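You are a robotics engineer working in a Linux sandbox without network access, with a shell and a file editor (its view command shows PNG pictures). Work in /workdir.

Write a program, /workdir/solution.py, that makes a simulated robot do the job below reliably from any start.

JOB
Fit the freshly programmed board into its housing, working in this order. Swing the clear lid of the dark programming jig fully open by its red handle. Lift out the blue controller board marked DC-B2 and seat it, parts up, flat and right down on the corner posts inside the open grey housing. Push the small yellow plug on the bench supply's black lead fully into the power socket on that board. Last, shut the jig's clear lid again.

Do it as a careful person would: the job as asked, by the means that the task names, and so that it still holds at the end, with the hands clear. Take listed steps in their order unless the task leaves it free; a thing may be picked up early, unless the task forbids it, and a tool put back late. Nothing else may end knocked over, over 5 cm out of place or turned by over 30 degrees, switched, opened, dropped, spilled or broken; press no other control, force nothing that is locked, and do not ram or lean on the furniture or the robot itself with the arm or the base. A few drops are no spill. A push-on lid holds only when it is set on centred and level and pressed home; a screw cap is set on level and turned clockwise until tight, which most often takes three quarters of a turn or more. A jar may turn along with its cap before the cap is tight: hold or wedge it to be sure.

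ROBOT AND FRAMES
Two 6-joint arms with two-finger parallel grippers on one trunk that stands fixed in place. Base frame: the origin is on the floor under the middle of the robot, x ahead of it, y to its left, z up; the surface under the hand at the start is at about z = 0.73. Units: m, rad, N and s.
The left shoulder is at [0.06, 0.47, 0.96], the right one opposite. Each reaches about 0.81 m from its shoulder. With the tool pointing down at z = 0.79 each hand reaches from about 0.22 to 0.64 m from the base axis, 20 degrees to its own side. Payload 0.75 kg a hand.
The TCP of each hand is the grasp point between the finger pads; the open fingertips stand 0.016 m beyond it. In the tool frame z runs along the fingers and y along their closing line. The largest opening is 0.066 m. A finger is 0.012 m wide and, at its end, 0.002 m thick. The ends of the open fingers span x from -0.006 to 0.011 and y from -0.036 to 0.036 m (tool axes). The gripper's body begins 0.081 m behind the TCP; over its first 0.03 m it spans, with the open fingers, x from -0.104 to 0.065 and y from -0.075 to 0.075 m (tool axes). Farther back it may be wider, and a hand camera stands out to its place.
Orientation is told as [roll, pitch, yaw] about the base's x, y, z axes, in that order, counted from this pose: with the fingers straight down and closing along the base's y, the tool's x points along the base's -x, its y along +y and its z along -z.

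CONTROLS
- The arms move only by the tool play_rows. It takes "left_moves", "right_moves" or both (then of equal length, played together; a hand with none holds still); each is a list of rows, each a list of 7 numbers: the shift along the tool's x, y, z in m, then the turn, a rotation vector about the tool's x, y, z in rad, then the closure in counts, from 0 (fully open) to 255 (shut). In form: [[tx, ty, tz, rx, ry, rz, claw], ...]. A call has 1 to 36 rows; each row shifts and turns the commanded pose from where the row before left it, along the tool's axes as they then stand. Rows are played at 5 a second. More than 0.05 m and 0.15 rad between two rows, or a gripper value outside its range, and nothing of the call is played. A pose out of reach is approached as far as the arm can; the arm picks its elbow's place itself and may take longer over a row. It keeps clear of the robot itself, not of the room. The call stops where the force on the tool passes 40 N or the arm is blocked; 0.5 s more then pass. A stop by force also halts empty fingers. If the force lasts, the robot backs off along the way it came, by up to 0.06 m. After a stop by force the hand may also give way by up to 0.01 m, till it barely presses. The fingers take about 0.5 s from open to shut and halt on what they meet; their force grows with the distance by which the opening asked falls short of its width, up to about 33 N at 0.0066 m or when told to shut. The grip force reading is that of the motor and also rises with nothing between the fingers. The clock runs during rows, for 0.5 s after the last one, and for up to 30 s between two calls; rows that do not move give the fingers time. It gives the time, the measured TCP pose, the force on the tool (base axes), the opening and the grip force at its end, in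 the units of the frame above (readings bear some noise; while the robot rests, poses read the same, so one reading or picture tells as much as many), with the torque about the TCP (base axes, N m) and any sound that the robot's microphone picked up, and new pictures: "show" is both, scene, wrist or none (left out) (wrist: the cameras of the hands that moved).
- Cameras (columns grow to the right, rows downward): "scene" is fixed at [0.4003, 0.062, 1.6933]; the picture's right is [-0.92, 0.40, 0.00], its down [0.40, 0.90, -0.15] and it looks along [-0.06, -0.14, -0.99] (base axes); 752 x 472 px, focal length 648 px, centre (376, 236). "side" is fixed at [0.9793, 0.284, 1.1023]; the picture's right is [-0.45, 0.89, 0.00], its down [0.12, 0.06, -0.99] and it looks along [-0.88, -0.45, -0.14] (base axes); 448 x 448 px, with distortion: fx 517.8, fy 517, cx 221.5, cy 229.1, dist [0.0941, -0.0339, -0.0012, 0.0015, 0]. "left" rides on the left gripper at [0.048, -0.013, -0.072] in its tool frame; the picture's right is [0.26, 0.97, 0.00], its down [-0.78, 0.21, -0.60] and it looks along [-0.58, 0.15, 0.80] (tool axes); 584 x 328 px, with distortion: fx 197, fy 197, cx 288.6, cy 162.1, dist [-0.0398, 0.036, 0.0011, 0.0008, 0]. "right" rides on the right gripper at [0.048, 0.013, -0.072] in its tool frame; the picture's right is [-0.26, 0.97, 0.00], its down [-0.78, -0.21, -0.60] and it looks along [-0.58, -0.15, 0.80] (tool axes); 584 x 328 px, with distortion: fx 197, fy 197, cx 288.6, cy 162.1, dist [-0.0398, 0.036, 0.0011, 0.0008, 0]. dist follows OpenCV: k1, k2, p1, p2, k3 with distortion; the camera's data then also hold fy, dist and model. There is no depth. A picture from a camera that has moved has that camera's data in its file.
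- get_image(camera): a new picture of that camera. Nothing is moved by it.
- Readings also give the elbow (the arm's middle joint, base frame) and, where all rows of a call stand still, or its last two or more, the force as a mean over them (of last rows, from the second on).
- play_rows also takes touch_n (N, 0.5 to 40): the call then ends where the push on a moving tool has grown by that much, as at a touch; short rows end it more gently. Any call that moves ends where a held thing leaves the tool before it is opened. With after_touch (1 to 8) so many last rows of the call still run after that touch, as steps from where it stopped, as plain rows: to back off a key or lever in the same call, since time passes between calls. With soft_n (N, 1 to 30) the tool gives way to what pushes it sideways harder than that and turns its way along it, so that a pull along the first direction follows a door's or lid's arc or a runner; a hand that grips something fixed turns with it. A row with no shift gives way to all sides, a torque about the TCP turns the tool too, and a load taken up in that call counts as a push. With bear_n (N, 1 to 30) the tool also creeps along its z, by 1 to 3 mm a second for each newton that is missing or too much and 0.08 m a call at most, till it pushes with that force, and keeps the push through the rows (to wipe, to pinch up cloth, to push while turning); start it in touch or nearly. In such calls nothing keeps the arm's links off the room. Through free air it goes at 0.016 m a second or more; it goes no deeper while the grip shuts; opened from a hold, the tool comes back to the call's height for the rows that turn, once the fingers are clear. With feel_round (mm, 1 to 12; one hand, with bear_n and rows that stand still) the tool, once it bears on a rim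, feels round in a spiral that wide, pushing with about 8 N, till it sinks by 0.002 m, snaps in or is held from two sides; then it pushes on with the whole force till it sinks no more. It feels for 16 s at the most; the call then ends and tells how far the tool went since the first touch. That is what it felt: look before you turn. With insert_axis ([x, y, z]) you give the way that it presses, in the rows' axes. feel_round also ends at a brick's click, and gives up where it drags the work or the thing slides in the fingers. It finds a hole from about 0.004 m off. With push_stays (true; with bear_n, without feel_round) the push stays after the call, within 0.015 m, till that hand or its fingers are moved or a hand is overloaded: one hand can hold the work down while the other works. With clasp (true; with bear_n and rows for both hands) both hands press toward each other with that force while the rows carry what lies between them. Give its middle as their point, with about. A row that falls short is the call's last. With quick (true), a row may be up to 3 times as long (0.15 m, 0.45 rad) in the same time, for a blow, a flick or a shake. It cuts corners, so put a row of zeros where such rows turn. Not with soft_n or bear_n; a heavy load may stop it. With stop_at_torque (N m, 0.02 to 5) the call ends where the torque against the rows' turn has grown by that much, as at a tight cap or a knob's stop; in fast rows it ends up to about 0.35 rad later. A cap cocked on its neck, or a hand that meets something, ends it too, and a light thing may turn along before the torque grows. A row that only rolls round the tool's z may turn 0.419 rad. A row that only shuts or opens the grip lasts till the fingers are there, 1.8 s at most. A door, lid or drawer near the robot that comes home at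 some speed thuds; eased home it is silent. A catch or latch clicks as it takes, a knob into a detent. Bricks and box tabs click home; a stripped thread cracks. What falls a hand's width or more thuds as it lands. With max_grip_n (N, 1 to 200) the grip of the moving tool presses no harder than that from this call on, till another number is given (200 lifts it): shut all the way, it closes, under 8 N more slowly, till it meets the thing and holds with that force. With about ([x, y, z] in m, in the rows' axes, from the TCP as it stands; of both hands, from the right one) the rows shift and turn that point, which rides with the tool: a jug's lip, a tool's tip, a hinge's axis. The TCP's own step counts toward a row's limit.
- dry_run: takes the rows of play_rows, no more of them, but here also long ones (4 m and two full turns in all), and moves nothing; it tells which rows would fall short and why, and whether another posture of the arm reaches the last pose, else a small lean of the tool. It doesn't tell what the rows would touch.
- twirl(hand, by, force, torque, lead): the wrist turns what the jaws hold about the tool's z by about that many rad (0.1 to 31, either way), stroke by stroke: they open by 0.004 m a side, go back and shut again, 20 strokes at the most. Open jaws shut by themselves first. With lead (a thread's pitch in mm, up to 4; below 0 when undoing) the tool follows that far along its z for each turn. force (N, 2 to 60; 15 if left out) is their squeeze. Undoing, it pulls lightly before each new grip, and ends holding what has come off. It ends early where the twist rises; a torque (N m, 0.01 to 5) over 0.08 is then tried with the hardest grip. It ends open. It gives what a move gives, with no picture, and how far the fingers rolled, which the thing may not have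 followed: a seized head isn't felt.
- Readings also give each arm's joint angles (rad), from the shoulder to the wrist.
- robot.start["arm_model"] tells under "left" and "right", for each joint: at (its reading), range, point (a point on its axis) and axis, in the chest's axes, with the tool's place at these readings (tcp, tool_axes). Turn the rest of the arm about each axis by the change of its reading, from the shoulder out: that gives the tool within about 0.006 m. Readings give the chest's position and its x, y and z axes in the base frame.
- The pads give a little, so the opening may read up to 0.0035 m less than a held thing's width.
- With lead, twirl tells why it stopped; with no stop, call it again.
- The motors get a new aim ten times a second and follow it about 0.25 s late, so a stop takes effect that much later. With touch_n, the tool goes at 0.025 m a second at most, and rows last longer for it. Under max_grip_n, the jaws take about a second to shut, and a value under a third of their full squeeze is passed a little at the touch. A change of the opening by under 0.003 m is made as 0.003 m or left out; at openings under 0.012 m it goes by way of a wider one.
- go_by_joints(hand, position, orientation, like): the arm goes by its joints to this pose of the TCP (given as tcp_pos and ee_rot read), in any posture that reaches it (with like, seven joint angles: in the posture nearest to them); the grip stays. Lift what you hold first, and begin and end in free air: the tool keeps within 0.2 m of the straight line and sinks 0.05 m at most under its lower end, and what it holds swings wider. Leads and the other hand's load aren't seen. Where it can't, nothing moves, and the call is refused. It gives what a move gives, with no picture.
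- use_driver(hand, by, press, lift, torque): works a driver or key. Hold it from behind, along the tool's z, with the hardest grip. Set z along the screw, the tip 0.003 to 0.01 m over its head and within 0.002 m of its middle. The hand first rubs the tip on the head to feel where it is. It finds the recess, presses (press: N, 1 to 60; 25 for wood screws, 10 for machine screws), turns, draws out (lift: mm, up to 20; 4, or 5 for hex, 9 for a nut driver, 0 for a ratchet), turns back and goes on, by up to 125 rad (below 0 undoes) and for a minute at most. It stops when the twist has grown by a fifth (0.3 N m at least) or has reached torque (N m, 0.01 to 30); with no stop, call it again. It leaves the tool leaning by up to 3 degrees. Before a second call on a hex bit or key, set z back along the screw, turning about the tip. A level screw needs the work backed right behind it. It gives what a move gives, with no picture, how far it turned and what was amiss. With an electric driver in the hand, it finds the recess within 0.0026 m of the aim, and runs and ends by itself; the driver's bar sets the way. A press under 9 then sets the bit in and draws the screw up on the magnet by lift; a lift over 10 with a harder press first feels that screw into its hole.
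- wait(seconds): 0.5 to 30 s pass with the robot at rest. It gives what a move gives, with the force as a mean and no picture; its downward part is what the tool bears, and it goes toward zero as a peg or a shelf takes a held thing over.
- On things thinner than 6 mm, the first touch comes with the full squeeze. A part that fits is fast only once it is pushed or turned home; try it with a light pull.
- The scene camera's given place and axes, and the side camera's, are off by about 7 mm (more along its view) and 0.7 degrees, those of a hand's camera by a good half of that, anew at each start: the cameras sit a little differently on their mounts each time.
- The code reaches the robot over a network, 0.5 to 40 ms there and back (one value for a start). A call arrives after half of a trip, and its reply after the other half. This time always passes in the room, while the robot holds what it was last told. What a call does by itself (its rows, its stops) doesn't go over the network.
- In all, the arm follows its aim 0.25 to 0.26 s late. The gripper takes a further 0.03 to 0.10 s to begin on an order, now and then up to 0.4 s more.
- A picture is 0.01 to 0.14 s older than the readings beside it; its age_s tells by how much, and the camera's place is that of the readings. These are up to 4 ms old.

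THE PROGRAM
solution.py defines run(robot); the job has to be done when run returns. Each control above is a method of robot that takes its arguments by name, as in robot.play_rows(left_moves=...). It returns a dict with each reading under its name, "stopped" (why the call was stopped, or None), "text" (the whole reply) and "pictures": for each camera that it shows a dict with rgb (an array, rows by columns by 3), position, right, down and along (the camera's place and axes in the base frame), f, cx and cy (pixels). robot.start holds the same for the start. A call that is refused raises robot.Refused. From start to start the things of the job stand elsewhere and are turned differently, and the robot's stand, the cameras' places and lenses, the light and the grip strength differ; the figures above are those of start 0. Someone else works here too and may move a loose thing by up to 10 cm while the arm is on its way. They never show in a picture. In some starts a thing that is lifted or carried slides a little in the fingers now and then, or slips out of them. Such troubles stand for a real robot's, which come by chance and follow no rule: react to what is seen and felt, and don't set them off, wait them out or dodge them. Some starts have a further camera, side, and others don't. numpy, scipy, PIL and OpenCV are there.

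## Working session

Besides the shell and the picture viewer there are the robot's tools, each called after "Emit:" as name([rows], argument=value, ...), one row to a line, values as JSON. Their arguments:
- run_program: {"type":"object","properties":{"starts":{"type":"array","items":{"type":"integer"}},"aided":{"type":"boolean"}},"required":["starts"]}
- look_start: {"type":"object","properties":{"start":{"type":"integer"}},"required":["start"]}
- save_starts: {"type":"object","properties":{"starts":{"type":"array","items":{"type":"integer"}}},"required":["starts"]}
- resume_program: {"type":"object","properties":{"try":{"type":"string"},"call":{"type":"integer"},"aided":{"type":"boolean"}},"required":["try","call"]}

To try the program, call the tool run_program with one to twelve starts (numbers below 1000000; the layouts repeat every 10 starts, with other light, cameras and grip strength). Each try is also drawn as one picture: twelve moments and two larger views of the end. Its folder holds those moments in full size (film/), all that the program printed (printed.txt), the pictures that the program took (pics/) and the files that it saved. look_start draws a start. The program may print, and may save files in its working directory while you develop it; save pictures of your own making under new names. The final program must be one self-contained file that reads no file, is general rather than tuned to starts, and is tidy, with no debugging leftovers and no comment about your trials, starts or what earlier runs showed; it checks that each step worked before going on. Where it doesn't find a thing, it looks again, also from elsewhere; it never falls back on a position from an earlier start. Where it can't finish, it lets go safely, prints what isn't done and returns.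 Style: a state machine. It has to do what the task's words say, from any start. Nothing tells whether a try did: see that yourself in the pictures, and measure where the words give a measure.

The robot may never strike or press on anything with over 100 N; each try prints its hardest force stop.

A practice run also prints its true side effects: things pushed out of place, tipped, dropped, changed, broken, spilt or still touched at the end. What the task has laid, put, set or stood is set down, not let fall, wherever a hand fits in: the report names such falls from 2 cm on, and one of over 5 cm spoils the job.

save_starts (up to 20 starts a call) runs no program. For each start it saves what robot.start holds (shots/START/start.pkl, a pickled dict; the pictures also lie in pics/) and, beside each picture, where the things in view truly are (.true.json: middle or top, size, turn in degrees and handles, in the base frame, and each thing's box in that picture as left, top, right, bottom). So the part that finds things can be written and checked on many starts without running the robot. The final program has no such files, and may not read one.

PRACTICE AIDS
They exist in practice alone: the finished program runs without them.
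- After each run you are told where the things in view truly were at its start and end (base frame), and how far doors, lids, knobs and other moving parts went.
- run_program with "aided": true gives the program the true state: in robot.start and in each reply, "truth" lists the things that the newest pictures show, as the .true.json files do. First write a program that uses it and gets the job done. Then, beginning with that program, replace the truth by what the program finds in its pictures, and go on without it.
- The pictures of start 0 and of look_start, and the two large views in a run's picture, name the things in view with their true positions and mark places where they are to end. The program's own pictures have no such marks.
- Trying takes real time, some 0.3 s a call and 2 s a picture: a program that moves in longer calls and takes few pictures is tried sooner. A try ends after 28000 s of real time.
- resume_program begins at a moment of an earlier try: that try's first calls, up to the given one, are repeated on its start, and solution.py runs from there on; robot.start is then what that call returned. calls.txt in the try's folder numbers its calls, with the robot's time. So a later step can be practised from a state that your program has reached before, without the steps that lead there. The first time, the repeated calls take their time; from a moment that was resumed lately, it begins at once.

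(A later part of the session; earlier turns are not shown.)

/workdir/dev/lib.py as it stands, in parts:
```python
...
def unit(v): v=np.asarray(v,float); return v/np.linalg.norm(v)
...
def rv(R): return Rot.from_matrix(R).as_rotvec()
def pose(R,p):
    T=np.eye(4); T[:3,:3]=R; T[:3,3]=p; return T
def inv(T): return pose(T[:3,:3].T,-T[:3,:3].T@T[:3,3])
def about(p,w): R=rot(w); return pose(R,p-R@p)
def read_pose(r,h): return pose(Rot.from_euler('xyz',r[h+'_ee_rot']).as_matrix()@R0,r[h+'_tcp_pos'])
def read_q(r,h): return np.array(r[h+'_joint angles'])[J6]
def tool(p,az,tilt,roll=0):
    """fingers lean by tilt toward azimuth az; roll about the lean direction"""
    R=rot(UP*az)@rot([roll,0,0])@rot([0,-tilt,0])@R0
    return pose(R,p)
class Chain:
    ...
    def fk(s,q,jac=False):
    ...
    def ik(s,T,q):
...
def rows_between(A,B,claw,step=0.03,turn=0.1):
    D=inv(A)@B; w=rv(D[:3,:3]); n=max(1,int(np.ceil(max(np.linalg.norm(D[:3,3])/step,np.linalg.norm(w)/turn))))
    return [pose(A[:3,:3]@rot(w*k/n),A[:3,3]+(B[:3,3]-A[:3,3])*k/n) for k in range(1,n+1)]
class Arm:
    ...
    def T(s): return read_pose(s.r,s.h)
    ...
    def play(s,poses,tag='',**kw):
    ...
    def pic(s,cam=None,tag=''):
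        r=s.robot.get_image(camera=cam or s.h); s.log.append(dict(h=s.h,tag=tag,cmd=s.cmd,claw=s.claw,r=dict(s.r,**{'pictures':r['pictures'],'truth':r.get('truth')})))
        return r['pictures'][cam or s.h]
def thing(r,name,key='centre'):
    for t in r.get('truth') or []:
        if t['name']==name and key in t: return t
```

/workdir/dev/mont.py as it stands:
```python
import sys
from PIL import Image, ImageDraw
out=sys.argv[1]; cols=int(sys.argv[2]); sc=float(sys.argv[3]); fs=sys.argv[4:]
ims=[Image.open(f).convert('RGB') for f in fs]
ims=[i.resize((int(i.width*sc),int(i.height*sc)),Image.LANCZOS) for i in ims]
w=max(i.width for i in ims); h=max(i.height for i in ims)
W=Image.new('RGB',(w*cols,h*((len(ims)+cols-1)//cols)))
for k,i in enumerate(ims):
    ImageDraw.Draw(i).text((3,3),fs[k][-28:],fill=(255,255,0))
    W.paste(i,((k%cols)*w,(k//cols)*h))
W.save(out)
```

```bash
cd /workdir; python3 -c "import matplotlib; print(matplotlib.__version__)"; cat > dev/id.py <<'E'
import sys; sys.path.insert(0,'dev')
from lib import *
d=pickle.load(open('runs/003_start0/log.pkl','rb'))
for h in ('left','right'):
    ch=Chain(d['start'],h)
    for j in range(6):
        E=[e for e in d['log'] if e['h']==h and e['tag']==f'id{j}']
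        C=[];Q=[];TA=[];FE=[]
        for e in E:
            q=read_q(e['r'],h); qc,_=ch.ik(e['cmd'],q); T,J,_=ch.fk(q,True)
            f=e['r'].get(h+'_mean force',e['r'][h+'_wrist_force'])
            tau=J.T@np.r_[f,e['r'][h+'_torque']]
            C.append(qc);Q.append(q);TA.append(tau);FE.append(read_pose(e['r'],h)[:3,3]-T[:3,3])
        C,Q,TA=map(np.array,(C,Q,TA))
        print(h,j,'fkerr',np.mean(FE,0)*1e3,np.std(FE,0)*1e3)
        print('  e  ',np.round((C-Q)[:,j]*1e3).astype(int).tolist())
        print('  tau',np.round(TA[:,j],1).tolist())
        print('  fit',np.polyfit((C-Q)[:,j],TA[:,j],1), 'others range',np.ptp(Q,axis=0)*1e3)
E
python3 dev/id.py
```

```text
left 0 fkerr [-0.0364 -0.1074  0.0516] [0.2908 0.2626 0.4006]
  e   [6, 5, 6, 5, 6, 5, 4, 5, 0, 0, -1, 0, -1, -2, -1, 0, 0, -1, -2, -3, 2, -1, -1, -2, 2, 5, 5, 4, 3, 4, 3, 2]
  tau [-0.0, -0.5, -0.3, -0.6, -0.3, -0.5, -0.6, -0.4, 0.2, 0.2, 0.3, 0.1, 0.5, 0.4, 0.5, 0.4, 0.4, 0.2, 0.5, 0.3, 0.1, 0.8, 0.4, 0.4, -0.3, -0.3, -0.4, -0.5, -0.4, -0.3, -0.3, -0.6]
  fit [-122.4403    0.1744] others range [89.  7. 14.  7. 10.  9.]
left 1 fkerr [-0.0385  0.0205 -0.1805] [0.3189 0.2938 0.385 ]
  e   [8, 14, 17, 18, 17, 19, 15, 19, 13, 7, 1, -5, -11, -17, -23, -26, -30, -29, -30, -27, -29, -25, -26, -28, -22, -16, -9, -3, 3, 8, 14, 16]
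  tau [0.9, -2.5, -1.2, -2.1, -1.2, -2.4, -0.1, -2.2, 0.5, -0.2, 1.6, -0.2, 2.2, 0.5, 2.3, 1.5, 4.2, 1.5, 2.4, 0.9, 3.0, 1.9, 1.4, 2.6, -0.2, 2.0, -0.8, 0.5, -1.8, -0.5, 0.0, -2.2]
  fit [-75.9941   0.023 ] others range [ 2. 50.  6.  9. 10.  2.]
left 2 fkerr [-0.1009 -0.0902 -0.2416] [0.3254 0.2654 0.4095]
  e   [-5, 1, -4, -1, 3, 1, 0, -1, -7, -8, -7, -5, -5, -4, -7, -2, -7, -11, -12, -12, -13, -5, -6, -12, -6, -2, -8, -7, -3, -2, -1, -4]
  tau [-3.1, 2.8, -3.3, -3.2, -1.4, 1.0, -3.2, -3.5, 4.6, 5.6, 5.8, 2.7, 5.6, 5.5, 4.5, 6.0, 4.4, 3.4, 5.7, -0.4, 5.5, 4.1, 4.9, 0.3, 3.5, -3.5, -1.7, -0.4, -2.1, 0.4, -3.0, -0.1]
  fit [-367.7314   -0.5279] others range [ 2. 10. 85.  5. 14.  0.]
left 3 fkerr [-0.1986 -0.1482 -0.1138] [0.1535 0.193  0.4616]
  e   [-2, -3, -2, -1, -1, -2, -1, 0, -8, -10, -8, -14, -7, -3, -9, -4, -10, -6, -1, -7, -3, -9, -6, -12, -5, -5, 1, 0, -1, -1, -2, -1]
  tau [-0.1, -0.1, -0.2, -0.1, -0.1, -0.1, -0.1, -0.1, -0.2, 0.1, 0.1, 0.2, 0.2, -0.0, 0.1, 0.0, 0.1, 0.1, 0.1, 0.1, 0.0, 0.1, 0.1, 0.1, 0.0, -0.1, -0.1, -0.0, -0.1, -0.1, -0.1, -0.1]
  fit [-18.1667  -0.0785] others range [ 0.  4.  2. 87.  4.  2.]
left 4 fkerr [-0.2837 -0.1886  0.0203] [0.2058 0.1991 0.3889]
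  e   [3, -3, 3, 9, 3, 0, 4, -2, -8, -4, -10, -5, -11, -5, -11, -6, -12, -4, 0, -6, 0, -6, -5, -11, -1, 1, 5, -2, -3, 3, 5, 11]
  tau [-0.9, 1.4, -0.9, -1.8, 1.0, 0.7, -0.3, 1.3, 1.8, -0.6, 1.8, -0.3, 2.2, -0.3, 2.3, -0.3, 2.0, 0.4, -1.2, 1.8, -1.4, 1.5, 0.9, 2.7, -1.6, 0.4, -1.3, 1.2, 1.0, -1.2, -1.1, -2.3]
  fit [-192.5429   -0.1444] others range [ 0.  1.  4.  7. 91.  0.]
left 5 fkerr [-0.0057  0.1106 -0.4449] [0.1624 0.2055 0.4448]
  e   [4, 0, 7, 5, 4, 10, 7, 6, 0, 1, 2, -4, -5, -6, -5, -2, 1, 0, 1, 4, -2, -3, 0, 2, 8, 9, 8, 7, 13, 9, 4, 2]
  tau [0.0, -0.0, -0.0, 0.0, -0.0, -0.0, -0.0, -0.0, -0.0, -0.0, -0.0, -0.0, 0.0, -0.0, -0.0, -0.0, -0.0, 0.0, 0.0, -0.0, -0.0, -0.0, -0.0, -0.1, -0.0, -0.0, 0.0, -0.0, -0.0, -0.0, 0.0, 0.0]
  fit [-1.7191 -0.0052] others range [ 0.  0.  6. 10. 19. 92.]
right 0 fkerr [0.0448 0.081  0.0572] [0.2891 0.2121 0.2638]
  e   [2, 3, 0, 3, 5, 3, 2, 2, -4, 1, -3, -4, 0, -4, -5, 0, -4, -3, -4, -5, -4, -1, -2, -1, 5, 2, 1, 4, 5, 2, 3, 3]
  tau [-0.1, -0.3, -0.4, -0.0, -0.1, -0.2, -0.4, -0.3, 0.3, 0.2, 0.1, 0.2, 0.1, 0.2, 0.3, 0.1, 0.2, 0.2, 0.3, 0.2, 0.4, 0.4, 0.3, 0.3, -0.1, -0.4, -0.2, -0.4, -0.4, -0.3, -0.4, -0.3]
  fit [-68.0157   0.0075] others range [93.  4.  8.  5.  9.  9.]
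right 1 fkerr [0.0975 0.0137 0.1039] [0.1661 0.2283 0.2965]
  e   [7, 8, 12, 8, 14, 11, 12, 11, 3, -3, -7, -13, -19, -23, -27, -25, -24, -28, -25, -24, -29, -28, -27, -24, -18, -10, -4, 2, 8, 9, 11, 8]
  tau [-0.4, -0.1, -0.9, -0.0, -1.3, -1.1, -0.9, -0.6, 0.6, 0.8, -0.1, 1.2, 2.5, 1.2, 2.0, 1.3, 0.9, 2.4, 1.6, 1.1, 2.5, 1.6, 1.4, 1.1, -0.0, -0.4, 0.8, -0.4, -0.3, -1.1, -0.9, -0.7]
  fit [-63.5659  -0.0531] others range [ 3. 65.  3.  1. 10.  4.]
right 2 fkerr [-0.1159  0.0501  0.0513] [0.2848 0.305  0.3059]
  e   [2, 6, 4, 6, 3, 8, 3, 7, 1, -5, -2, -3, -7, -2, -5, -7, -8, -6, -6, -5, -4, -7, -8, -8, -2, 4, 6, 7, 9, 5, 7, 5]
  tau [-2.6, -2.1, -2.5, -2.2, -2.5, -2.2, -2.4, -2.0, 2.8, 1.8, 4.6, 4.3, 4.0, 3.8, 4.6, 3.6, 4.6, 4.5, 4.7, 4.4, 4.5, 3.4, 2.8, 4.5, 0.6, -1.1, -0.5, -2.7, -2.1, -2.9, -1.5, -3.0]
  fit [-484.2986    0.9839] others range [ 2.  7. 81.  5.  9.  7.]
right 3 fkerr [0.1034 0.2397 0.1145] [0.2193 0.2907 0.203 ]
  e   [-4, -7, -10, -4, -7, -9, -3, -4, -12, -15, -10, -14, -10, -9, -10, -16, -11, -17, -13, -8, -14, -10, -16, -13, -7, -10, -4, -7, -9, -3, -6, -9]
  tau [-0.2, -0.2, -0.1, -0.2, -0.1, -0.1, -0.0, -0.1, -0.0, 0.3, -0.0, 0.2, 0.0, -0.2, 0.0, 0.1, 0.0, 0.2, 0.1, 0.0, 0.2, 0.1, 0.1, 0.0, -0.1, -0.0, -0.2, -0.1, 0.0, -0.2, -0.1, -0.0]
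  fit [-24.9856  -0.2607] others range [ 2.  1.  2. 89.  3.  7.]
right 4 fkerr [-0.0604  0.1857  0.062 ] [0.2543 0.2627 0.2579]
  e   [2, 3, 7, 8, 0, 4, 10, 2, -4, 1, -5, 1, -5, -1, -7, -1, -7, 1, -5, 2, -4, -9, -4, 0, 5, 11, 3, 2, 4, 0, 0, 6]
  tau [-0.8, -0.2, -1.3, -0.9, 0.4, -0.9, -1.4, 0.3, 0.6, 0.5, 0.9, 0.2, 1.4, 0.4, 1.2, -0.2, 0.5, -0.7, 0.7, 0.1, 0.4, 1.3, -0.2, -0.1, -0.5, -1.1, 0.5, -0.3, -0.3, 0.0, 0.2, -1.2]
  fit [-131.2702    0.1219] others range [ 2.  2.  3.  7. 94.  8.]
right 5 fkerr [0.2272 0.1503 0.2512] [0.2008 0.1705 0.2374]
  e   [2, 8, 8, 9, 10, 5, 8, 9, 3, 4, -2, 0, 3, 2, -4, 1, 2, 3, -3, -4, -1, 0, 1, 5, 8, 10, 9, 13, 9, 10, 9, 11]
  tau [-0.0, -0.0, -0.1, -0.1, -0.1, -0.0, -0.0, -0.1, -0.0, -0.0, -0.0, 0.0, 0.0, -0.0, 0.0, -0.0, 0.0, -0.0, -0.0, 0.0, -0.0, -0.0, 0.0, -0.0, -0.1, -0.1, -0.1, -0.1, -0.1, -0.1, -0.1, -0.1]
  fit [-7.5684 -0.0039] others range [ 0.  0.  3.  2.  0. 92.]Traceback (most recent call last):
  File "<string>", line 1, in <module>
    import matplotlib; print(matplotlib.__version__)
    ^^^^^^^^^^^^^^^^^
ModuleNotFoundError: No module named 'matplotlib'
```

```bash
cd /workdir; cat >> dev/lib.py <<'E'

BAND=np.array([3,21,5,3.5,4,3.5])*1e-3
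TICK=2*np.pi/4000
class Arm2(Arm):
    """friction-compensated"""
    def __init__(s,*a):
        super().__init__(*a); s.bias=np.array([0,-5,-2,0,0,0])*1e-3
    @property
    def q(s): return np.round(read_q(s.r,s.h)/TICK)*TICK
    def follow(s,poses,hold=1,learn=True,**kw):
        q=s.q; at=q.copy(); qc,_=s.ch.ik(s.cmd,q); sign=np.zeros(6); out=[]
        for k,P in enumerate(poses):
            q,e=s.ch.ik(P,q)
            if e>2e-3: print('unreachable',P[:3,3],e)
            mv=abs(q-at)>0.0008
            sign[mv]=np.sign(q-at)[mv]
            if k==0:
                pre=np.where(mv,at+s.bias+0.8*sign*BAND,qc); out.append(s.ch.fk(pre))
            at[mv]=q[mv]; qc=np.where(mv,q+s.bias+sign*BAND,qc)
            out.append(s.ch.fk(qc))
        out+=[out[-1]]*hold
        full=[];C=s.cmd
        for P in out: full+=rows_between(C,P,0,0.048,0.145); C=P
        q1=s.q
        r=s.play(full,**kw)
        if learn and not r['stopped']:
            moved=(abs(s.q-q1)>0.001)&(sign!=0)
            err=np.clip(qc-s.q-sign*BAND-s.bias,-0.02,0.02)
            s.bias+=np.where(moved,0.5,0.3*(sign!=0))*err
        return r
    def move(s,B,step=0.03,turn=0.1,**kw):
        return s.follow(rows_between(s.ch.fk(s.q),B,0,step,turn),**kw)
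    def err(s,B):
        T=s.T; return (B[:3,3]-T[:3,3])*1e3, rv(B[:3,:3]@T[:3,:3].T)*1e3
    def grip(s,width,n=3,**kw):
        s.claw=int(round(255*(1-width/0.066))); return s.play([s.cmd]*n,**kw)
E
cat > solution.py <<'E'
import sys; sys.path.insert(0,'/workdir/dev')
from lib import *
D=np.pi/180
def run(robot):
    log=[]
    try:
        L=Arm2(robot,'left',log); R=Arm2(robot,'right',log)
        lid=thing(robot.start,'programming jig lid'); hd=np.array(lid['handles'][0]); piv=np.array(lid['pivot']); v=unit(lid['axis']); u=np.cross(UP,v)
        L.move(tool([0.30,0.35,1.08],-20*D,0))
        G=tool(hd-0.005*v,45*D,45*D,0)
        for back in (0.14,0.09,0.05,0.025,0.0):
            T=pose(G[:3,:3],G[:3,3]+back*unit(UP-0.6*v))
            R.move(T,step=0.02,tag='app'); print(back,R.err(T),R.bias)
            R.move(T,tag='app',show='wrist'); print(back,R.err(T),R.bias)
        R.pic('side'); R.pic('scene')
        R.grip(0,show='wrist'); print(R.r['text'])
        def at(a): 
            p=(about(piv,v*a*D)@G)[:3,3]
            return tool(p,45*D,45*D+a*D*0.08,a*D*0.5)
        prev=0
        for a in (3,6,10,20,30,45,60,75,85,90,95,98):
            R.follow([at(x) for x in np.linspace(prev,a,int((a-prev)/3)+2)[1:]],learn=False,tag='lid',show='scene' if a not in (45,95) else 'both'); prev=a
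            print(a,thing(R.r,'programming jig lid')['now'],R.err(at(a)),R.r['right_wrist_force'],R.r['right_width'],[l for l in R.r['text'].split('\n') if 'sound' in l or 'heard' in l])
        R.pic('side')
        R.grip(0.025,show='both'); print(R.r['text'])
        T=R.T; R.move(pose(T[:3,:3],T[:3,3]-0.08*T[:3,2]),step=0.015,show='both')
        R.move(tool([0.33,-0.33,1.05],30*D,0),show='both'); R.pic('side')
        print(thing(R.r,'programming jig lid'))
    finally:
        pickle.dump(dict(start=robot.start,log=log),open('log.pkl','wb'))
E
```

```text
(no output)
```

Emit:
run_program(starts=[0], aided=true)

```text
start 0: the program ran to its end; ended at 43 s after 31 calls; force stops 8, the hardest at 45 N; side effects: none; picture: runs/004_start0/film.png
truly, at the start (base frame, m): programming jig lid middle [0.487, 0.036, 0.843], turned to -0.0 degrees (shut 0.0, open 95.0); controller board middle [0.484, 0.039, 0.823], turned -135.0 degrees; controller housing top [0.375, -0.12, 0.741], turned -135.0 degrees; supply lead plug middle [0.441, -0.17, 0.748], turned -67.0 degrees; programming jig power button middle [0.367, 0.039, 0.758], slid to -0.0 (shut 0.0, open 0.002); firmware dial middle [0.395, 0.078, 0.76], turned to 0.0 degrees (shut 0.0, open 90.0); controller housing middle [0.375, -0.12, 0.746], turned -135.0 degrees; jig test key middle [0.45, 0.121, 0.75], slid to -0.0 (shut 0.0, open 0.002); programming jig middle [0.491, 0.032, 0.788], turned -135.0 degrees; jig program key middle [0.477, 0.148, 0.75], slid to -0.0 (shut 0.0, open 0.002); housing cover middle [0.12, -0.262, 0.734], turned -135.0 degrees; memory chip middle [0.365, -0.314, 0.734], turned -138.0 degrees; memory chip middle [0.333, -0.346, 0.734], turned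 -135.0 degrees; memory chip middle [0.301, -0.378, 0.734], turned -132.0 degrees; programming jig cord middle [0.537, -0.094, 0.746]; programming jig plug middle [0.558, -0.163, 0.751], turned -135.0 degrees
truly, at the end (base frame, m): programming jig lid middle [0.546, -0.037, 0.918], turned to 95.0 degrees (shut 0.0, open 95.0); controller board middle [0.48, 0.02, 0.824], turned -131.0 degrees; controller housing top [0.375, -0.12, 0.741], turned -135.0 degrees; supply lead plug middle [0.441, -0.17, 0.748], turned -67.0 degrees; memory chip middle [0.333, -0.346, 0.734], turned -135.0 degrees; memory chip middle [0.365, -0.314, 0.734], turned -138.0 degrees; memory chip middle [0.301, -0.378, 0.734], turned -132.0 degrees; terminal screwdriver middle [0.409, -0.381, 0.738], turned -140.0 degrees; chip erase key middle [0.448, -0.479, 0.762], slid to -0.0 (shut 0.0, open 0.002); chip write key middle [0.473, -0.453, 0.762], slid to -0.0 (shut 0.0, open 0.002); lithium cell middle [0.219, -0.464, 0.739], turned -133.0 degrees; lithium cell middle [0.183, -0.428, 0.739], turned -131.0 degrees; lithium cell middle [0.251, -0.496, 0.739], turned -135.0 degrees; chip socket lever middle [0.51, -0.547, 0.814], turned to 85.0 degrees (shut 0.0, open 85.0); charger start key middle [0.358, -0.568, 0.76], slid to -0.0 (shut 0.0, open 0.002); chip socket jaw middle [0.502, -0.516, 0.77], slid to 0.0034 (shut 0.0, open 0.003)
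truly, parts that move: programming jig lid turns from 0 (shut) to 95 (open) degrees: -0 at the start, -0 to 95 on the way, 95 at the end; programming jig power button slides from 0 (shut) to 2 (open) mm: -0 at the start, -0 to -0 on the way, -0 at the end; firmware dial turns from 0 (shut) to 90 (open) degrees: 0 at the start, 0 to 0 on the way, 0 at the end; jig test key slides from 0 (shut) to 2 (open) mm: -0 at the start, -0 to -0 on the way, -0 at the end; jig program key slides from 0 (shut) to 2 (open) mm: -0 at the start, -0 to -0 on the way, -0 at the end; supply output button slides from 0 (shut) to 2 (open) mm: -0 at the start, -0 to -0 on the way, -0 at the end; bench power supply power button slides from 0 (shut) to 2 (open) mm: -0 at the start, -0 to -0 on the way, -0 at the end; supply voltage dial turns from 0 (shut) to 120 (open) degrees: 0 at the start, 0 to 0 on the way, 0 at the end
0083 []
STOPPED lid stopped in row 4 (right hand): the force on the tool passed its limit at 40 N (the readings are from after the stop); the commanded pose is now the measured one
60 -0.0 (array([ 72.398 , -55.3691, 101.7879]), array([ 283.3103,  132.3372, -103.6905])) [-5.4, -11.6, 2.8] 0.0078 []
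STOPPED lid stopped in row 4 (right hand): the force on the tool passed its limit at 40 N (the readings are from after the stop); the commanded pose is now the measured one
75 -0.0 (array([ 98.4618, -78.7329, 108.5448]), array([ 340.0784,  175.4501, -145.8196])) [-5.2, -6.8, 5.2] 0.0076 []
STOPPED lid stopped in row 4 (right hand): the force on the tool passed its limit at 40 N (the readings are from after the stop); the commanded pose is now the measured one
85 0.0 (array([118.0908, -93.4619, 107.7541]), array([ 368.08  ,  200.6136, -179.685 ])) [-5.5, -5.6, 1.4] 0.0076 []
STOPPED lid stopped in row 5 (right hand): the force on the tool passed its limit at 45 N (the readings are from after the stop); the commanded pose is now the measured one
90 8.8 (array([115.6848, -91.6558,  80.5716]), array([ 240.9557,  109.8763, -190.6546])) [-9.1, 8.2, 0.3] 0.0076 []
95 95.0 (array([-1.5881,  8.817 ,  2.4505]), array([15.2341, -4.2373,  8.7529])) [-30.2, -9.8, -0.7] 0.0071 []
98 95.0 (array([ 2.1017,  4.1273, -0.0709]), array([12.1973, -2.1017, -2.4095])) [-28.9, -7.1, 0.5] 0.0071 []
clock: 37.0
left_tcp_pos: [0.2983, 0.3512, 1.0828]
left_ee_rot: [-0.018, -0.021, -0.351]
left_wrist_force: [1.6, -0.5, 1.7]
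left_mean force: [1.31, -0.29, 1.41]
left_torque: [0.07, 0.18, 0.02]
left_width: 0.0659
left_grip_force: 0.1
left_joint angles: [0.452, -0.319, 0.0, 1.827, 0.014, 1.613, 0.101]
left_elbow: [0.0259, 0.486, 1.2639]
right_tcp_pos: [0.5792, -0.0679, 0.9746]
right_ee_rot: [1.079, -0.562, -0.007]
right_wrist_force: [-16.9, -4.8, 1.0]
right_mean force: [-18.23, -5.07, 0.62]
right_torque: [-0.06, -0.05, 0.19]
right_width: 0.0255
right_grip_force: 0.8
right_joint angles: [0.452, 0.688, 0.0, 1.222, 1.319, 0.777, -0.691]
right_elbow: [0.2729, -0.367, 1.154]
right joints allow a turn about the tool's z of: [3.665, -2.269]
chest position: [-0.0002, -0.0, 0.9599]
chest axes: [[1.0, 0.0, 0.0001], [0.0, 1.0, 0.0], [-0.0001, 0.0, 1.0]]
stops so far: 8, the hardest at 45 N
{'name': 'programming jig lid', 'centre': [0.546, -0.037, 0.918], 'handles': [[0.573, -0.059, 0.975]], 'moves': 'turns', 'axis': [0.65, 0.76, 0.0], 'pivot': [0.54, -0.031, 0.842], 'now': 95.0, 'shut_open': [0.0, 95.0]}
```

```bash
cd /workdir; cut -c1-250 runs/004_start0/printed.txt | grep -v '^left_\|^chest\|elbow' | head -50; ls runs/004_start0/pics/*.png
```

```text
0.14 (array([ 0.632, -0.368,  1.549]), array([ 3.8144, -3.8197,  1.3982])) [-0.0014 -0.0072 -0.0011 -0.0004 -0.0023 -0.0011]
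0.14 (array([-1.268,  0.532,  0.849]), array([ 3.4877,  1.5194, -0.0688])) [-0.0004 -0.0087 -0.0006 -0.0007 -0.0038  0.001 ]
0.09 (array([-1.2778,  0.7222,  2.5744]), array([ 1.6971, -1.6944, -1.6018])) [ 0.0009 -0.0108 -0.0012 -0.004  -0.001   0.0047]
0.09 (array([-0.6778,  0.2222, -0.7256]), array([ 1.6929, -1.6986,  3.3982])) [ 0.0014 -0.0114  0.0006 -0.0041 -0.0036  0.0044]
0.05 (array([0.1743, 0.0743, 1.3746]), array([-1.5225, -3.4863,  1.8651])) [ 0.0009 -0.0128  0.0011 -0.0057 -0.0043  0.003 ]
0.05 (array([-0.1257,  0.2743,  1.3746]), array([ 5.904 ,  1.1285, -3.6605])) [ 0.0012 -0.0137  0.0023 -0.0066 -0.0047  0.0079]
0.025 (array([0.3694, 0.2694, 0.6373]), array([ 5.1141, -1.1066,  3.2204])) [ 0.0002 -0.0137  0.0028 -0.0055 -0.0073  0.0059]
0.025 (array([ 0.2694, -0.0306,  0.6373]), array([ 0.4858, -1.4898,  2.6916])) [-0.0004 -0.0137  0.003  -0.0048 -0.0091  0.0048]
0.0 (array([0.4645, 0.1645, 1.    ]), array([-1.1279, -5.9041,  3.4568])) [-0.0003 -0.0144  0.0033 -0.008  -0.0105  0.0045]
0.0 (array([-0.8355, -1.2355, -1.6   ]), array([-2.9803,  4.9485, -5.1836])) [-0.0003 -0.0148  0.0033 -0.0099 -0.0088  0.0045]
clock: 19.0
right_tcp_pos: [0.4423, 0.0772, 0.8757]
right_ee_rot: [-0.002, -0.792, 0.794]
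right_wrist_force: [4.9, 8.6, -1.5]
right_mean force: [2.62, 4.86, -3.56]
right_torque: [-0.02, -0.05, 0.1]
right_width: 0.0091
right_grip_force: 33.2
right_joint angles: [1.007, 0.771, 0.0, 1.203, -0.387, 0.415, 0.506]
right joints allow a turn about the tool's z of: [2.443, -3.491]
3 0.1 (array([ 0.7439, -2.715 ,  4.2999]), array([ 3.7508,  7.4357, -6.0522])) [12.6, 22.6, -4.1] 0.009 []
6 0.1 (array([ 4.7844, -3.1555, 11.0953]), array([ 12.0116,  -3.0824, -10.9672])) [14.8, 29.5, -5.8] 0.009 []
STOPPED lid stopped in row 4 (right hand): the force on the tool passed its limit at 40 N (the readings are from after the stop); the commanded pose is now the measured one
10 0.1 (array([ 9.9369, -4.508 , 20.4271]), array([ 23.1509,  -9.6965, -18.7984])) [-3.1, -7.8, -0.1] 0.009 []
STOPPED lid stopped in row 4 (right hand): the force on the tool passed its limit at 40 N (the readings are from after the stop); the commanded pose is now the measured one
20 0.1 (array([ 18.0813, -12.3524,  42.1065]), array([ 75.9422,  21.1636, -26.3706])) [-4.5, -7.8, -0.7] 0.009 []
STOPPED lid stopped in row 4 (right hand): the force on the tool passed its limit at 40 N (the readings are from after the stop); the commanded pose is now the measured one
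30 0.1 (array([ 30.2532, -21.2242,  61.5826]), array([129.0753,  40.6542, -43.5545])) [-5.0, -8.6, 0.2] 0.0085 []
STOPPED lid stopped in row 4 (right hand): the force on the tool passed its limit at 40 N (the readings are from after the stop); the commanded pose is now the measured one
45 0.0 (array([ 51.5287, -39.0997,  85.4203]), array([216.815 ,  92.1139, -72.9387])) [-4.5, -7.4, -0.2] 0.0083 []
STOPPED lid stopped in row 4 (right hand): the force on the tool passed its limit at 40 N (the readings are from after the stop); the commanded pose is now the measured one
60 -0.0 (array([ 72.398 , -55.3691, 101.7879]), array([ 283.3103,  132.3372, -103.6905])) [-5.4, -11.6, 2.8] 0.0078 []
STOPPED lid stopped in row 4 (right hand): the force on the tool passed its limit at 40 N (the readings are from after the stop); the commanded pose is now the measured one
75 -0.0 (array([ 98.4618, -78.7329, 108.5448]), array([ 340.0784,  175.4501, -145.8196])) [-5.2, -6.8, 5.2] 0.0076 []
STOPPED lid stopped in row 4 (right hand): the force on the tool passed its limit at 40 N (the readings are from after the stop); the commanded pose is now the measured one
85 0.0 (array([118.0908, -93.4619, 107.7541]), array([ 368.08  ,  200.6136, -179.685 ])) [-5.5, -5.6, 1.4] 0.0076 []
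STOPPED lid stopped in row 5 (right hand): the force on the tool passed its limit at 45 N (the readings are from after the stop); the commanded pose is now the measured one
90 8.8 (array([115.6848, -91.6558,  80.5716]), array([ 240.9557,  109.8763, -190.6546])) [-9.1, 8.2, 0.3] 0.0076 []
95 95.0 (array([-1.5881,  8.817 ,  2.4505]), array([15.2341, -4.2373,  8.7529])) [-30.2, -9.8, -0.7] 0.0071 []
98 95.0 (array([ 2.1017,  4.1273, -0.0709]), array([12.1973, -2.1017, -2.4095])) [-28.9, -7.1, 0.5] 0.0071 []
clock: 37.0
right_tcp_pos: [0.5792, -0.0679, 0.9746]
right_ee_rot: [1.079, -0.562, -0.007]
right_wrist_force: [-16.9, -4.8, 1.0]
right_mean force: [-18.23, -5.07, 0.62]
right_torque: [-0.06, -0.05, 0.19]
right_width: 0.0255
right_grip_force: 0.8
right_joint angles: [0.452, 0.688, 0.0, 1.222, 1.319, 0.777, -0.691]
right joints allow a turn about the tool's z of: [3.665, -2.269]
runs/004_start0/pics/000_left.png
runs/004_start0/pics/000_right.png
runs/004_start0/pics/000_scene.png
runs/004_start0/pics/000_side.png
runs/004_start0/pics/004_right.png
runs/004_start0/pics/006_right.png
runs/004_start0/pics/009_right.png
runs/004_start0/pics/011_right.png
runs/004_start0/pics/013_right.png
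runs/004_start0/pics/015_side.png
runs/004_start0/pics/016_scene.png
runs/004_start0/pics/017_right.png
runs/004_start0/pics/018_scene.png
runs/004_start0/pics/019_scene.png
runs/004_start0/pics/020_scene.png
runs/004_start0/pics/021_scene.png
runs/004_start0/pics/022_scene.png
runs/004_start0/pics/023_right.png
runs/004_start0/pics/023_scene.png
runs/004_start0/pics/024_scene.png
runs/004_start0/pics/025_scene.png
runs/004_start0/pics/026_scene.png
runs/004_start0/pics/027_scene.png
runs/004_start0/pics/028_right.png
runs/004_start0/pics/028_scene.png
runs/004_start0/pics/029_scene.png
runs/004_start0/pics/030_side.png
runs/004_start0/pics/031_right.png
runs/004_start0/pics/031_scene.png
runs/004_start0/pics/032_right.png
runs/004_start0/pics/032_scene.png
runs/004_start0/pics/033_right.png
runs/004_start0/pics/033_scene.png
runs/004_start0/pics/034_side.png
```

View /workdir/runs/004_start0/film.png

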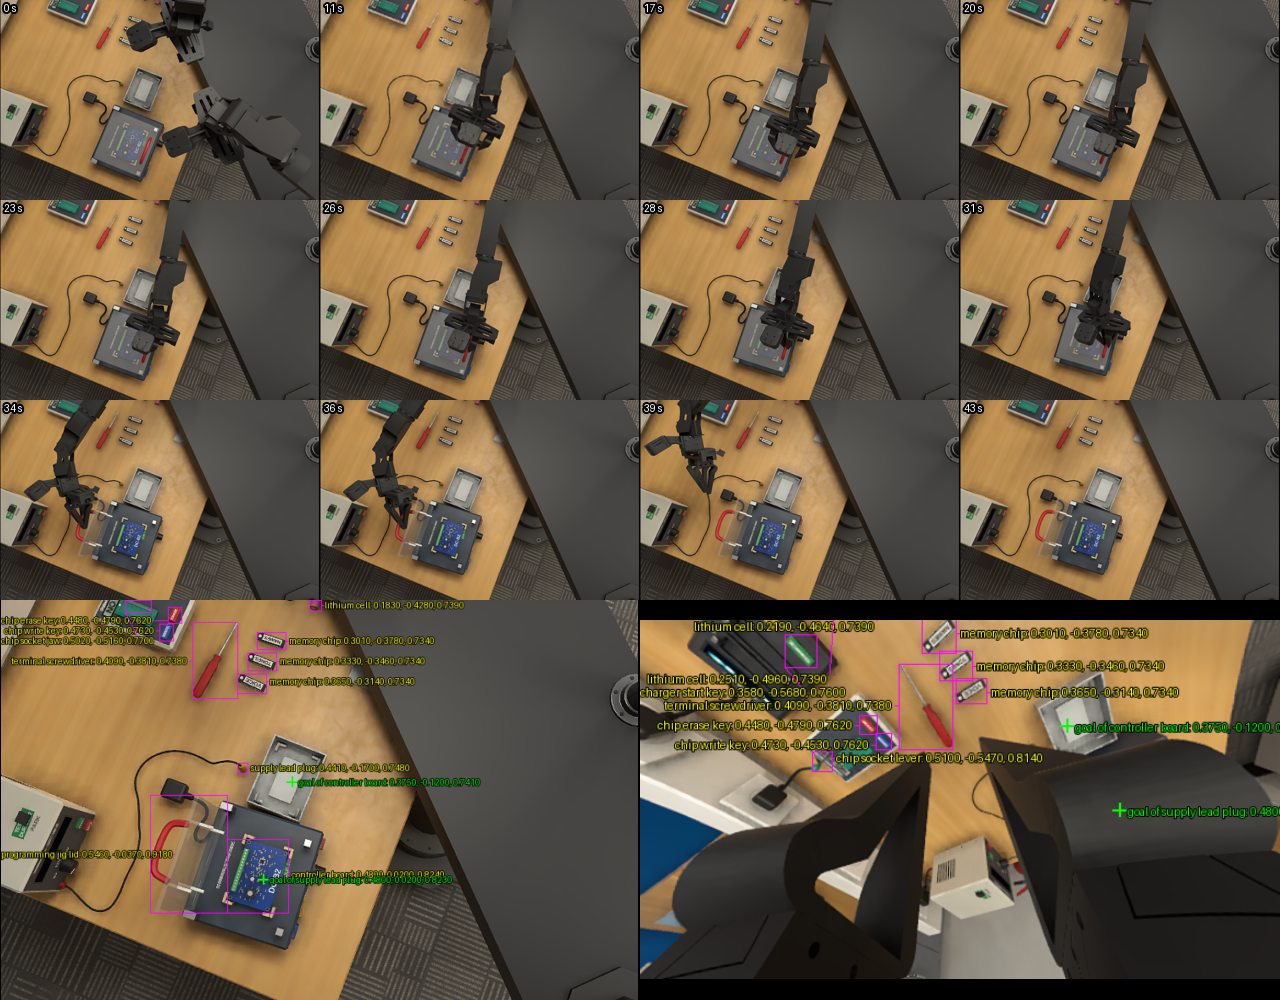

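```bash
cd /workdir; cat > dev/id2.py <<'E'
import sys; sys.path.insert(0,'dev')
from lib import *
d=pickle.load(open('runs/003_start0/log.pkl','rb'))
for h in ('left','right'):
    ch=Chain(d['start'],h)
    E=[e for e in d['log'] if e['h']==h and e['tag'].startswith('id')]
    X=[];Y=[];FE=[]
    for e in E:
        q=np.round(read_q(e['r'],h)/TICK)*TICK; qc,_=ch.ik(e['cmd'],q); T,J,_=ch.fk(q,True)
        f=e['r'].get(h+'_mean force',e['r'][h+'_wrist_force'])
        X.append(np.r_[qc-q,1]); Y.append(np.r_[f,e['r'][h+'_torque']]); FE.append(read_pose(e['r'],h)[:3,3]-T[:3,3])
    X=np.array(X);Y=np.array(Y); print(h,np.std(FE,0)*1e3)
    B=np.linalg.lstsq(X,Y,rcond=None)[0]; print(B.T); print('res',np.std(Y-X@B,0),'of',np.std(Y,0))
    print('J^T B'); print(J.T@B.T)
    print('J^-T'); print(np.linalg.inv(J.T))
    print(np.c_[X[128:150,:6]*1e3,Y[128:150]].round(1))
E
python3 dev/id2.py
```

```text
left [0.3734 0.3693 0.493 ]
[[  87.3999 -341.2973  452.2324  150.7399  699.7081   -4.4082    4.9169]
 [ 107.5608  417.1594 -545.8441  -68.4486 -831.2184   31.083    -5.7501]
 [  70.5992   71.3341  405.634    45.766   403.6248    1.8467    3.0602]
 [  26.5963   -1.3389    4.2738   -1.8971   -2.8968    5.5064   -0.0478]
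 [  19.1574   -1.6963   -1.5732    2.2474   -1.1877    7.0636   -0.0319]
 [  -0.0241   -0.0331    1.3223   -3.4536    0.1693   -2.237    -0.012 ]]
res [3.4131 4.2191 2.4301 0.2262 0.1908 0.0271] of [5.0741 6.1486 3.0292 0.2309 0.1936 0.0289]
J^T B
[[ -79.9967   -5.238     3.0401  -38.169     1.5213   -7.5836   -0.0106]
 [  -9.8418  -64.9985 -208.3851  -21.1478 -197.8077    6.6064   -1.5604]
 [  10.2588   77.592  -300.7988  -47.9713 -380.9791   13.3816   -2.7881]
 [ -24.9485   -0.7417   -8.8024   -9.9471   -6.1133   -0.902    -0.0564]
 [  31.4543   84.6168 -160.5949  -30.0872 -231.3656   13.1758   -1.672 ]
 [  -2.5332   -0.1376   -0.9231   -1.5558    0.6872   -1.3793   -0.0054]]
J^-T
[[-1.5811  2.4716 -4.0471  1.0031  1.4839 -2.0174]
 [-1.2955 -3.0164  4.9391  0.6968 -1.9925 -1.4324]
 [ 0.     -0.3497 -2.7745  0.1216  3.1192 -0.2144]
 [ 0.2249  0.4992 -1.0519 -0.7525  1.34    0.2492]
 [-0.2745  0.4048 -0.8955  1.0253  1.1033 -0.4925]
 [ 0.2008  0.0364 -0.0596 -0.7143  0.0908  1.4484]]
[[  2.4   3.   -3.8  -0.3   2.4  -1.8   3.2  -3.5   2.6   0.2   0.    0. ]
 [  2.4   3.   -3.8  -3.4  -2.6  -1.8  -5.2   6.1  -3.1  -0.2  -0.2   0. ]
 [  2.4   3.   -3.8  -3.4   3.4  -1.8   3.3  -3.9   2.9   0.2   0.1  -0. ]
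 [  2.4   3.   -6.9  -3.4   9.4  -1.8   5.2  -6.    2.8  -0.1  -0.1  -0. ]
 [  2.4   3.   -6.9  -8.1   2.8  -1.8  -4.6   4.6  -2.4  -0.2  -0.2   0. ]
 [  2.4   3.   -6.9  -3.4  -0.6  -1.8  -2.8   3.9  -2.   -0.2  -0.3  -0. ]
 [  2.4   3.   -6.9  -3.4   3.8  -1.8  -0.1   0.3  -0.2  -0.3  -0.2   0. ]
 [  2.4   3.   -3.8  -8.1  -2.7  -1.8  -5.2   6.1  -3.   -0.3  -0.4   0. ]
 [  2.4   3.   -3.8  -5.   -8.7  -1.8  -5.    7.   -2.    0.1   0.1   0. ]
 [  2.4   3.   -3.8  -5.   -3.7  -1.8   2.4  -3.    3.2   0.3   0.2  -0. ]
 [  2.4   3.   -3.8  -5.   -9.7  -1.8  -5.6   6.8  -2.7  -0.1  -0.    0. ]
 [  2.4   3.   -3.8  -5.   -4.8  -1.8   1.7  -1.8   2.6   0.3   0.3   0. ]
 [  2.4   3.   -3.8  -5.  -10.8  -1.8  -6.9   8.3  -3.7  -0.1  -0.   -0. ]
 [  2.4   3.   -3.8  -3.4  -5.8  -1.8   1.8  -2.    2.6   0.3   0.3   0. ]
 [  2.4   3.   -3.8  -3.4 -11.8  -1.8  -7.8   9.2  -3.8  -0.1  -0.1   0. ]
 [  2.4   3.   -2.2  -3.4  -6.8  -1.8   1.8  -2.    2.7   0.3   0.3   0. ]
 [  2.4   3.   -2.2  -3.4 -12.8  -1.8  -6.2   7.9  -3.1  -0.1  -0.    0. ]
 [  2.4   3.   -3.8  -3.4  -4.6  -1.8  -1.    1.1   0.5   0.2   0.1  -0. ]
 [  2.4   3.   -6.9  -3.4   0.4  -1.8   4.5  -6.1   3.5   0.3   0.3   0. ]
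 [  2.4   3.   -6.9  -3.4  -5.6  -1.8  -6.3   8.   -3.9  -0.3  -0.2  -0. ]
 [  2.4   1.4  -6.9  -3.4  -0.6  -1.8   5.   -6.1   4.1   0.2   0.2   0. ]
 [  2.4   3.   -6.9  -3.4  -6.6  -1.8  -5.    5.6  -3.3  -0.1  -0.2  -0. ]]
right [0.2784 0.2652 0.2978]
[[ -77.1907 -283.487   857.1428  150.3166  591.1533   17.9484    0.7408]
 [-274.4299 -195.4829  570.7276   -1.2396  408.4781   23.6251   -0.3259]
 [ -51.      259.9166  317.3197   11.3263   76.7136  -10.7982    0.8939]
 [  -4.2044    0.7887    3.5619  -11.7432    5.5124   -0.0681   -0.1157]
 [   2.9031    1.6747    0.2314    0.9114   -8.7082   -4.9604    0.0382]
 [   3.7449   -0.8837   -2.4301   10.3081   -0.3426    3.9023    0.0761]]
res [2.3682 1.5729 0.9449 0.1409 0.1814 0.0365] of [4.2117 2.8492 2.3301 0.1441 0.1844 0.0442]
J^T B
[[ -66.7913   -0.5987   -9.7812  -23.3277   -0.6689    7.4751   -0.1918]
 [  42.3003  -72.1289 -208.3913   -6.9741  -98.2482   -2.1375   -0.2846]
 [  95.8826   57.2649 -450.0834  -39.4335 -286.1141  -11.3338   -0.2835]
 [ -34.8803    1.7752    2.7188  -27.7525    0.9415   -2.884    -0.2183]
 [  48.3573   69.7724 -207.5373  -17.2684 -153.8626   -9.6538    0.0115]
 [  -3.6784    0.8913    2.4041  -10.2244    0.2542   -3.9319   -0.0751]]
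J^-T
[[-1.4568  2.3097 -3.5077 -0.0095  1.2097 -1.4421]
 [ 2.122   1.5859 -2.4085 -0.0009  0.8055  2.1291]
 [-0.     -1.717  -1.302  -0.0174  3.0188  0.0335]
 [-0.4239 -0.3147  0.483   0.9695 -0.7268 -0.9364]
 [-0.291   0.4632 -0.6994  0.6565  1.0657 -0.6255]
 [ 0.0004  0.0045 -0.0068 -0.0018  0.0104 -0.9986]]
[[  0.6  -0.5   1.   -9.5   3.2   3.9   4.4   2.9   2.   -0.1   0.2  -0. ]
 [  0.6  -0.5   1.   -9.5   2.9   7.   -0.7   0.3  -0.4   0.1  -0.3  -0. ]
 [  0.6  -0.5   1.   -9.5   7.3   7.    3.9   3.    0.7   0.2  -0.2  -0. ]
 [  0.6  -0.5  -0.6 -12.7   8.6   8.6   2.    2.4   0.2   0.1  -0.3  -0. ]
 [  2.2  -0.5  -0.6 -12.7   0.5   8.6  -3.   -2.   -0.8   0.2  -0.2  -0. ]
 [  2.2  -0.5  -0.6 -12.7   4.9   8.6   3.2   2.6   0.9   0.   -0.   -0. ]
 [  2.2  -0.5  -0.6  -9.5  10.9   8.6   4.3   3.2   0.4   0.3  -0.2  -0. ]
 [  2.2  -0.5  -0.6  -9.5   2.7   8.6  -2.5  -1.8  -0.2   0.2  -0.2  -0. ]
 [  2.2  -0.5  -0.6  -9.5  -3.3   8.6  -1.8  -1.2   0.5  -0.1   0.1   0. ]
 [  2.2  -0.5  -0.6  -9.5   1.7   8.6  -0.6  -0.7   1.4  -0.1   0.3  -0. ]
 [  2.2  -0.5  -0.6  -9.5  -4.3   8.6  -2.6  -2.8   0.4  -0.    0.2  -0. ]
 [  2.2  -0.5  -0.6  -9.5   0.7   2.3  -0.3  -0.1   0.9  -0.1   0.1   0. ]
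 [  2.2  -0.5   1.   -9.5  -5.3   2.3  -5.8  -4.   -0.5  -0.1  -0.    0. ]
 [  2.2  -2.1   1.   -9.5  -0.3   2.3  -0.   -0.1   1.3  -0.1   0.3  -0. ]
 [  2.2  -2.1   1.   -9.5  -6.3   2.3  -4.2  -3.    1.   -0.    0.2  -0. ]
 [  0.6  -2.1   1.   -9.5  -1.3   0.7   2.3   1.    1.8  -0.1   0.3   0. ]
 [  0.6  -2.1   1.   -9.5  -7.3   0.7  -0.9  -1.1   0.9  -0.    0.2  -0. ]
 [  0.6  -2.1   1.   -9.5   0.9   0.7   4.3   2.7   2.2  -0.1   0.3   0. ]
 [  0.6  -2.1   1.   -9.5  -5.1   0.7  -2.1  -1.5   0.9  -0.1   0.1   0. ]
 [  2.2  -2.1   1.   -9.5   3.    2.3   0.7   0.7   1.6  -0.1   0.3   0. ]
 [  0.6  -2.1   1.   -9.5  -3.    2.3  -2.   -1.5  -0.4   0.1  -0.1  -0. ]
 [  2.2  -2.1   1.  -14.2  -9.    8.6  -4.8  -2.1   0.4  -0.3   0.2   0. ]]
```

```bash
cd /workdir; P=runs/004_start0/pics; python3 dev/mont.py view/a.png 2 1.4 $P/004_right.png $P/006_right.png $P/009_right.png $P/013_right.png $P/017_right.png $P/028_right.png; python3 -c "
import pickle
d=pickle.load(open('runs/004_start0/log.pkl','rb'))
for e in d['log']:
    t={x['name']:x for x in e['r'].get('truth') or []}
    if 'programming jig lid' in t: print(e['tag'],e['r']['clock'],t['programming jig lid']['pivot'],t['programming jig lid']['axis'],t['programming jig lid']['now'],t.get('controller board',{}).get('centre'),t.get('controller board',{}).get('tilt'),[k for k in e['r'] if not k.startswith(('left','right','chest'))])
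" | tail -22
```

```text
app 16.3 [0.541, -0.018, 0.842] [0.71, 0.71, 0.0] -0.0 [0.484, 0.039, 0.823] 0 ['stopped', 'text', 'clock', 'truth', 'pictures']
app 17.4 [0.541, -0.018, 0.842] [0.71, 0.71, 0.0] -0.0 [0.484, 0.039, 0.823] 0 ['stopped', 'text', 'clock', 'truth', 'pictures']
 17.4 [0.541, -0.018, 0.842] [0.71, 0.71, 0.0] -0.0 [0.484, 0.039, 0.823] 0 ['stopped', 'text', 'clock', 'truth', 'pictures']
 17.4 [0.541, -0.018, 0.842] [0.71, 0.71, 0.0] -0.0 [0.484, 0.039, 0.823] 0 ['stopped', 'text', 'clock', 'truth', 'pictures']
 19.0 [0.541, -0.018, 0.842] [0.71, 0.71, 0.0] 0.0 [0.484, 0.039, 0.823] 0 ['stopped', 'text', 'clock', 'truth', 'pictures']
lid 20.4 [0.541, -0.017, 0.842] [0.71, 0.71, 0.0] 0.1 [0.484, 0.039, 0.823] 0 ['stopped', 'text', 'clock', 'truth', 'pictures']
lid 21.7 [0.54, -0.016, 0.842] [0.69, 0.72, 0.0] 0.1 [0.482, 0.039, 0.823] 0 ['stopped', 'text', 'clock', 'truth', 'pictures']
lid 23.3 [0.539, -0.016, 0.842] [0.68, 0.73, 0.0] 0.1 [0.48, 0.039, 0.823] 0 ['stopped', 'text', 'clock', 'stops so far', 'stopped in row 4 (right hand)', 'truth', 'pictures']
lid 24.7 [0.538, -0.016, 0.842] [0.68, 0.74, 0.0] 0.1 [0.479, 0.039, 0.823] 0 ['stopped', 'text', 'clock', 'stops so far', 'stopped in row 4 (right hand)', 'truth', 'pictures']
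lid 25.9 [0.538, -0.015, 0.842] [0.67, 0.75, 0.0] 0.1 [0.478, 0.038, 0.823] 0 ['stopped', 'text', 'clock', 'stops so far', 'stopped in row 4 (right hand)', 'truth', 'pictures']
lid 27.2 [0.537, -0.016, 0.842] [0.65, 0.76, 0.0] 0.0 [0.477, 0.037, 0.823] 0 ['stopped', 'text', 'clock', 'stops so far', 'stopped in row 4 (right hand)', 'truth', 'pictures']
lid 28.4 [0.54, -0.022, 0.842] [0.65, 0.76, 0.0] -0.0 [0.479, 0.03, 0.823] 0 ['stopped', 'text', 'clock', 'stops so far', 'stopped in row 4 (right hand)', 'truth', 'pictures']
lid 29.6 [0.54, -0.023, 0.842] [0.64, 0.77, 0.0] -0.0 [0.478, 0.028, 0.823] 0 ['stopped', 'text', 'clock', 'stops so far', 'stopped in row 4 (right hand)', 'truth', 'pictures']
lid 30.9 [0.539, -0.023, 0.842] [0.63, 0.78, 0.0] 0.0 [0.476, 0.027, 0.823] 0 ['stopped', 'text', 'clock', 'stops so far', 'stopped in row 4 (right hand)', 'truth', 'pictures']
lid 32.3 [0.542, -0.027, 0.842] [0.63, 0.78, 0.0] 8.8 [0.481, 0.022, 0.828] 2 ['stopped', 'text', 'clock', 'stops so far', 'stopped in row 5 (right hand)', 'truth', 'pictures']
lid 34.3 [0.539, -0.031, 0.842] [0.66, 0.75, 0.0] 95.0 [0.479, 0.021, 0.824] 0 ['stopped', 'text', 'clock', 'stops so far', 'truth', 'pictures']
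lid 35.6 [0.54, -0.031, 0.842] [0.65, 0.76, 0.0] 95.0 [0.48, 0.02, 0.825] 0 ['stopped', 'text', 'clock', 'stops so far', 'truth', 'pictures']
 35.6 [0.54, -0.031, 0.842] [0.65, 0.76, 0.0] 95.0 [0.48, 0.02, 0.825] 0 ['stopped', 'text', 'clock', 'stops so far', 'truth', 'pictures']
 37.0 [0.54, -0.031, 0.842] [0.65, 0.76, 0.0] 95.0 [0.48, 0.02, 0.824] 0 ['stopped', 'text', 'clock', 'stops so far', 'truth', 'pictures']
 39.2 [0.54, -0.031, 0.842] [0.65, 0.76, 0.0] 95.0 [0.48, 0.02, 0.824] 0 ['stopped', 'text', 'clock', 'stops so far', 'truth', 'pictures']
 42.5 [0.54, -0.031, 0.842] [0.65, 0.76, 0.0] 95.0 [0.48, 0.02, 0.824] 0 ['stopped', 'text', 'clock', 'stops so far', 'truth', 'pictures']
 42.5 [0.54, -0.031, 0.842] [0.65, 0.76, 0.0] 95.0 [0.48, 0.02, 0.824] 0 ['stopped', 'text', 'clock', 'stops so far', 'truth', 'pictures']
```

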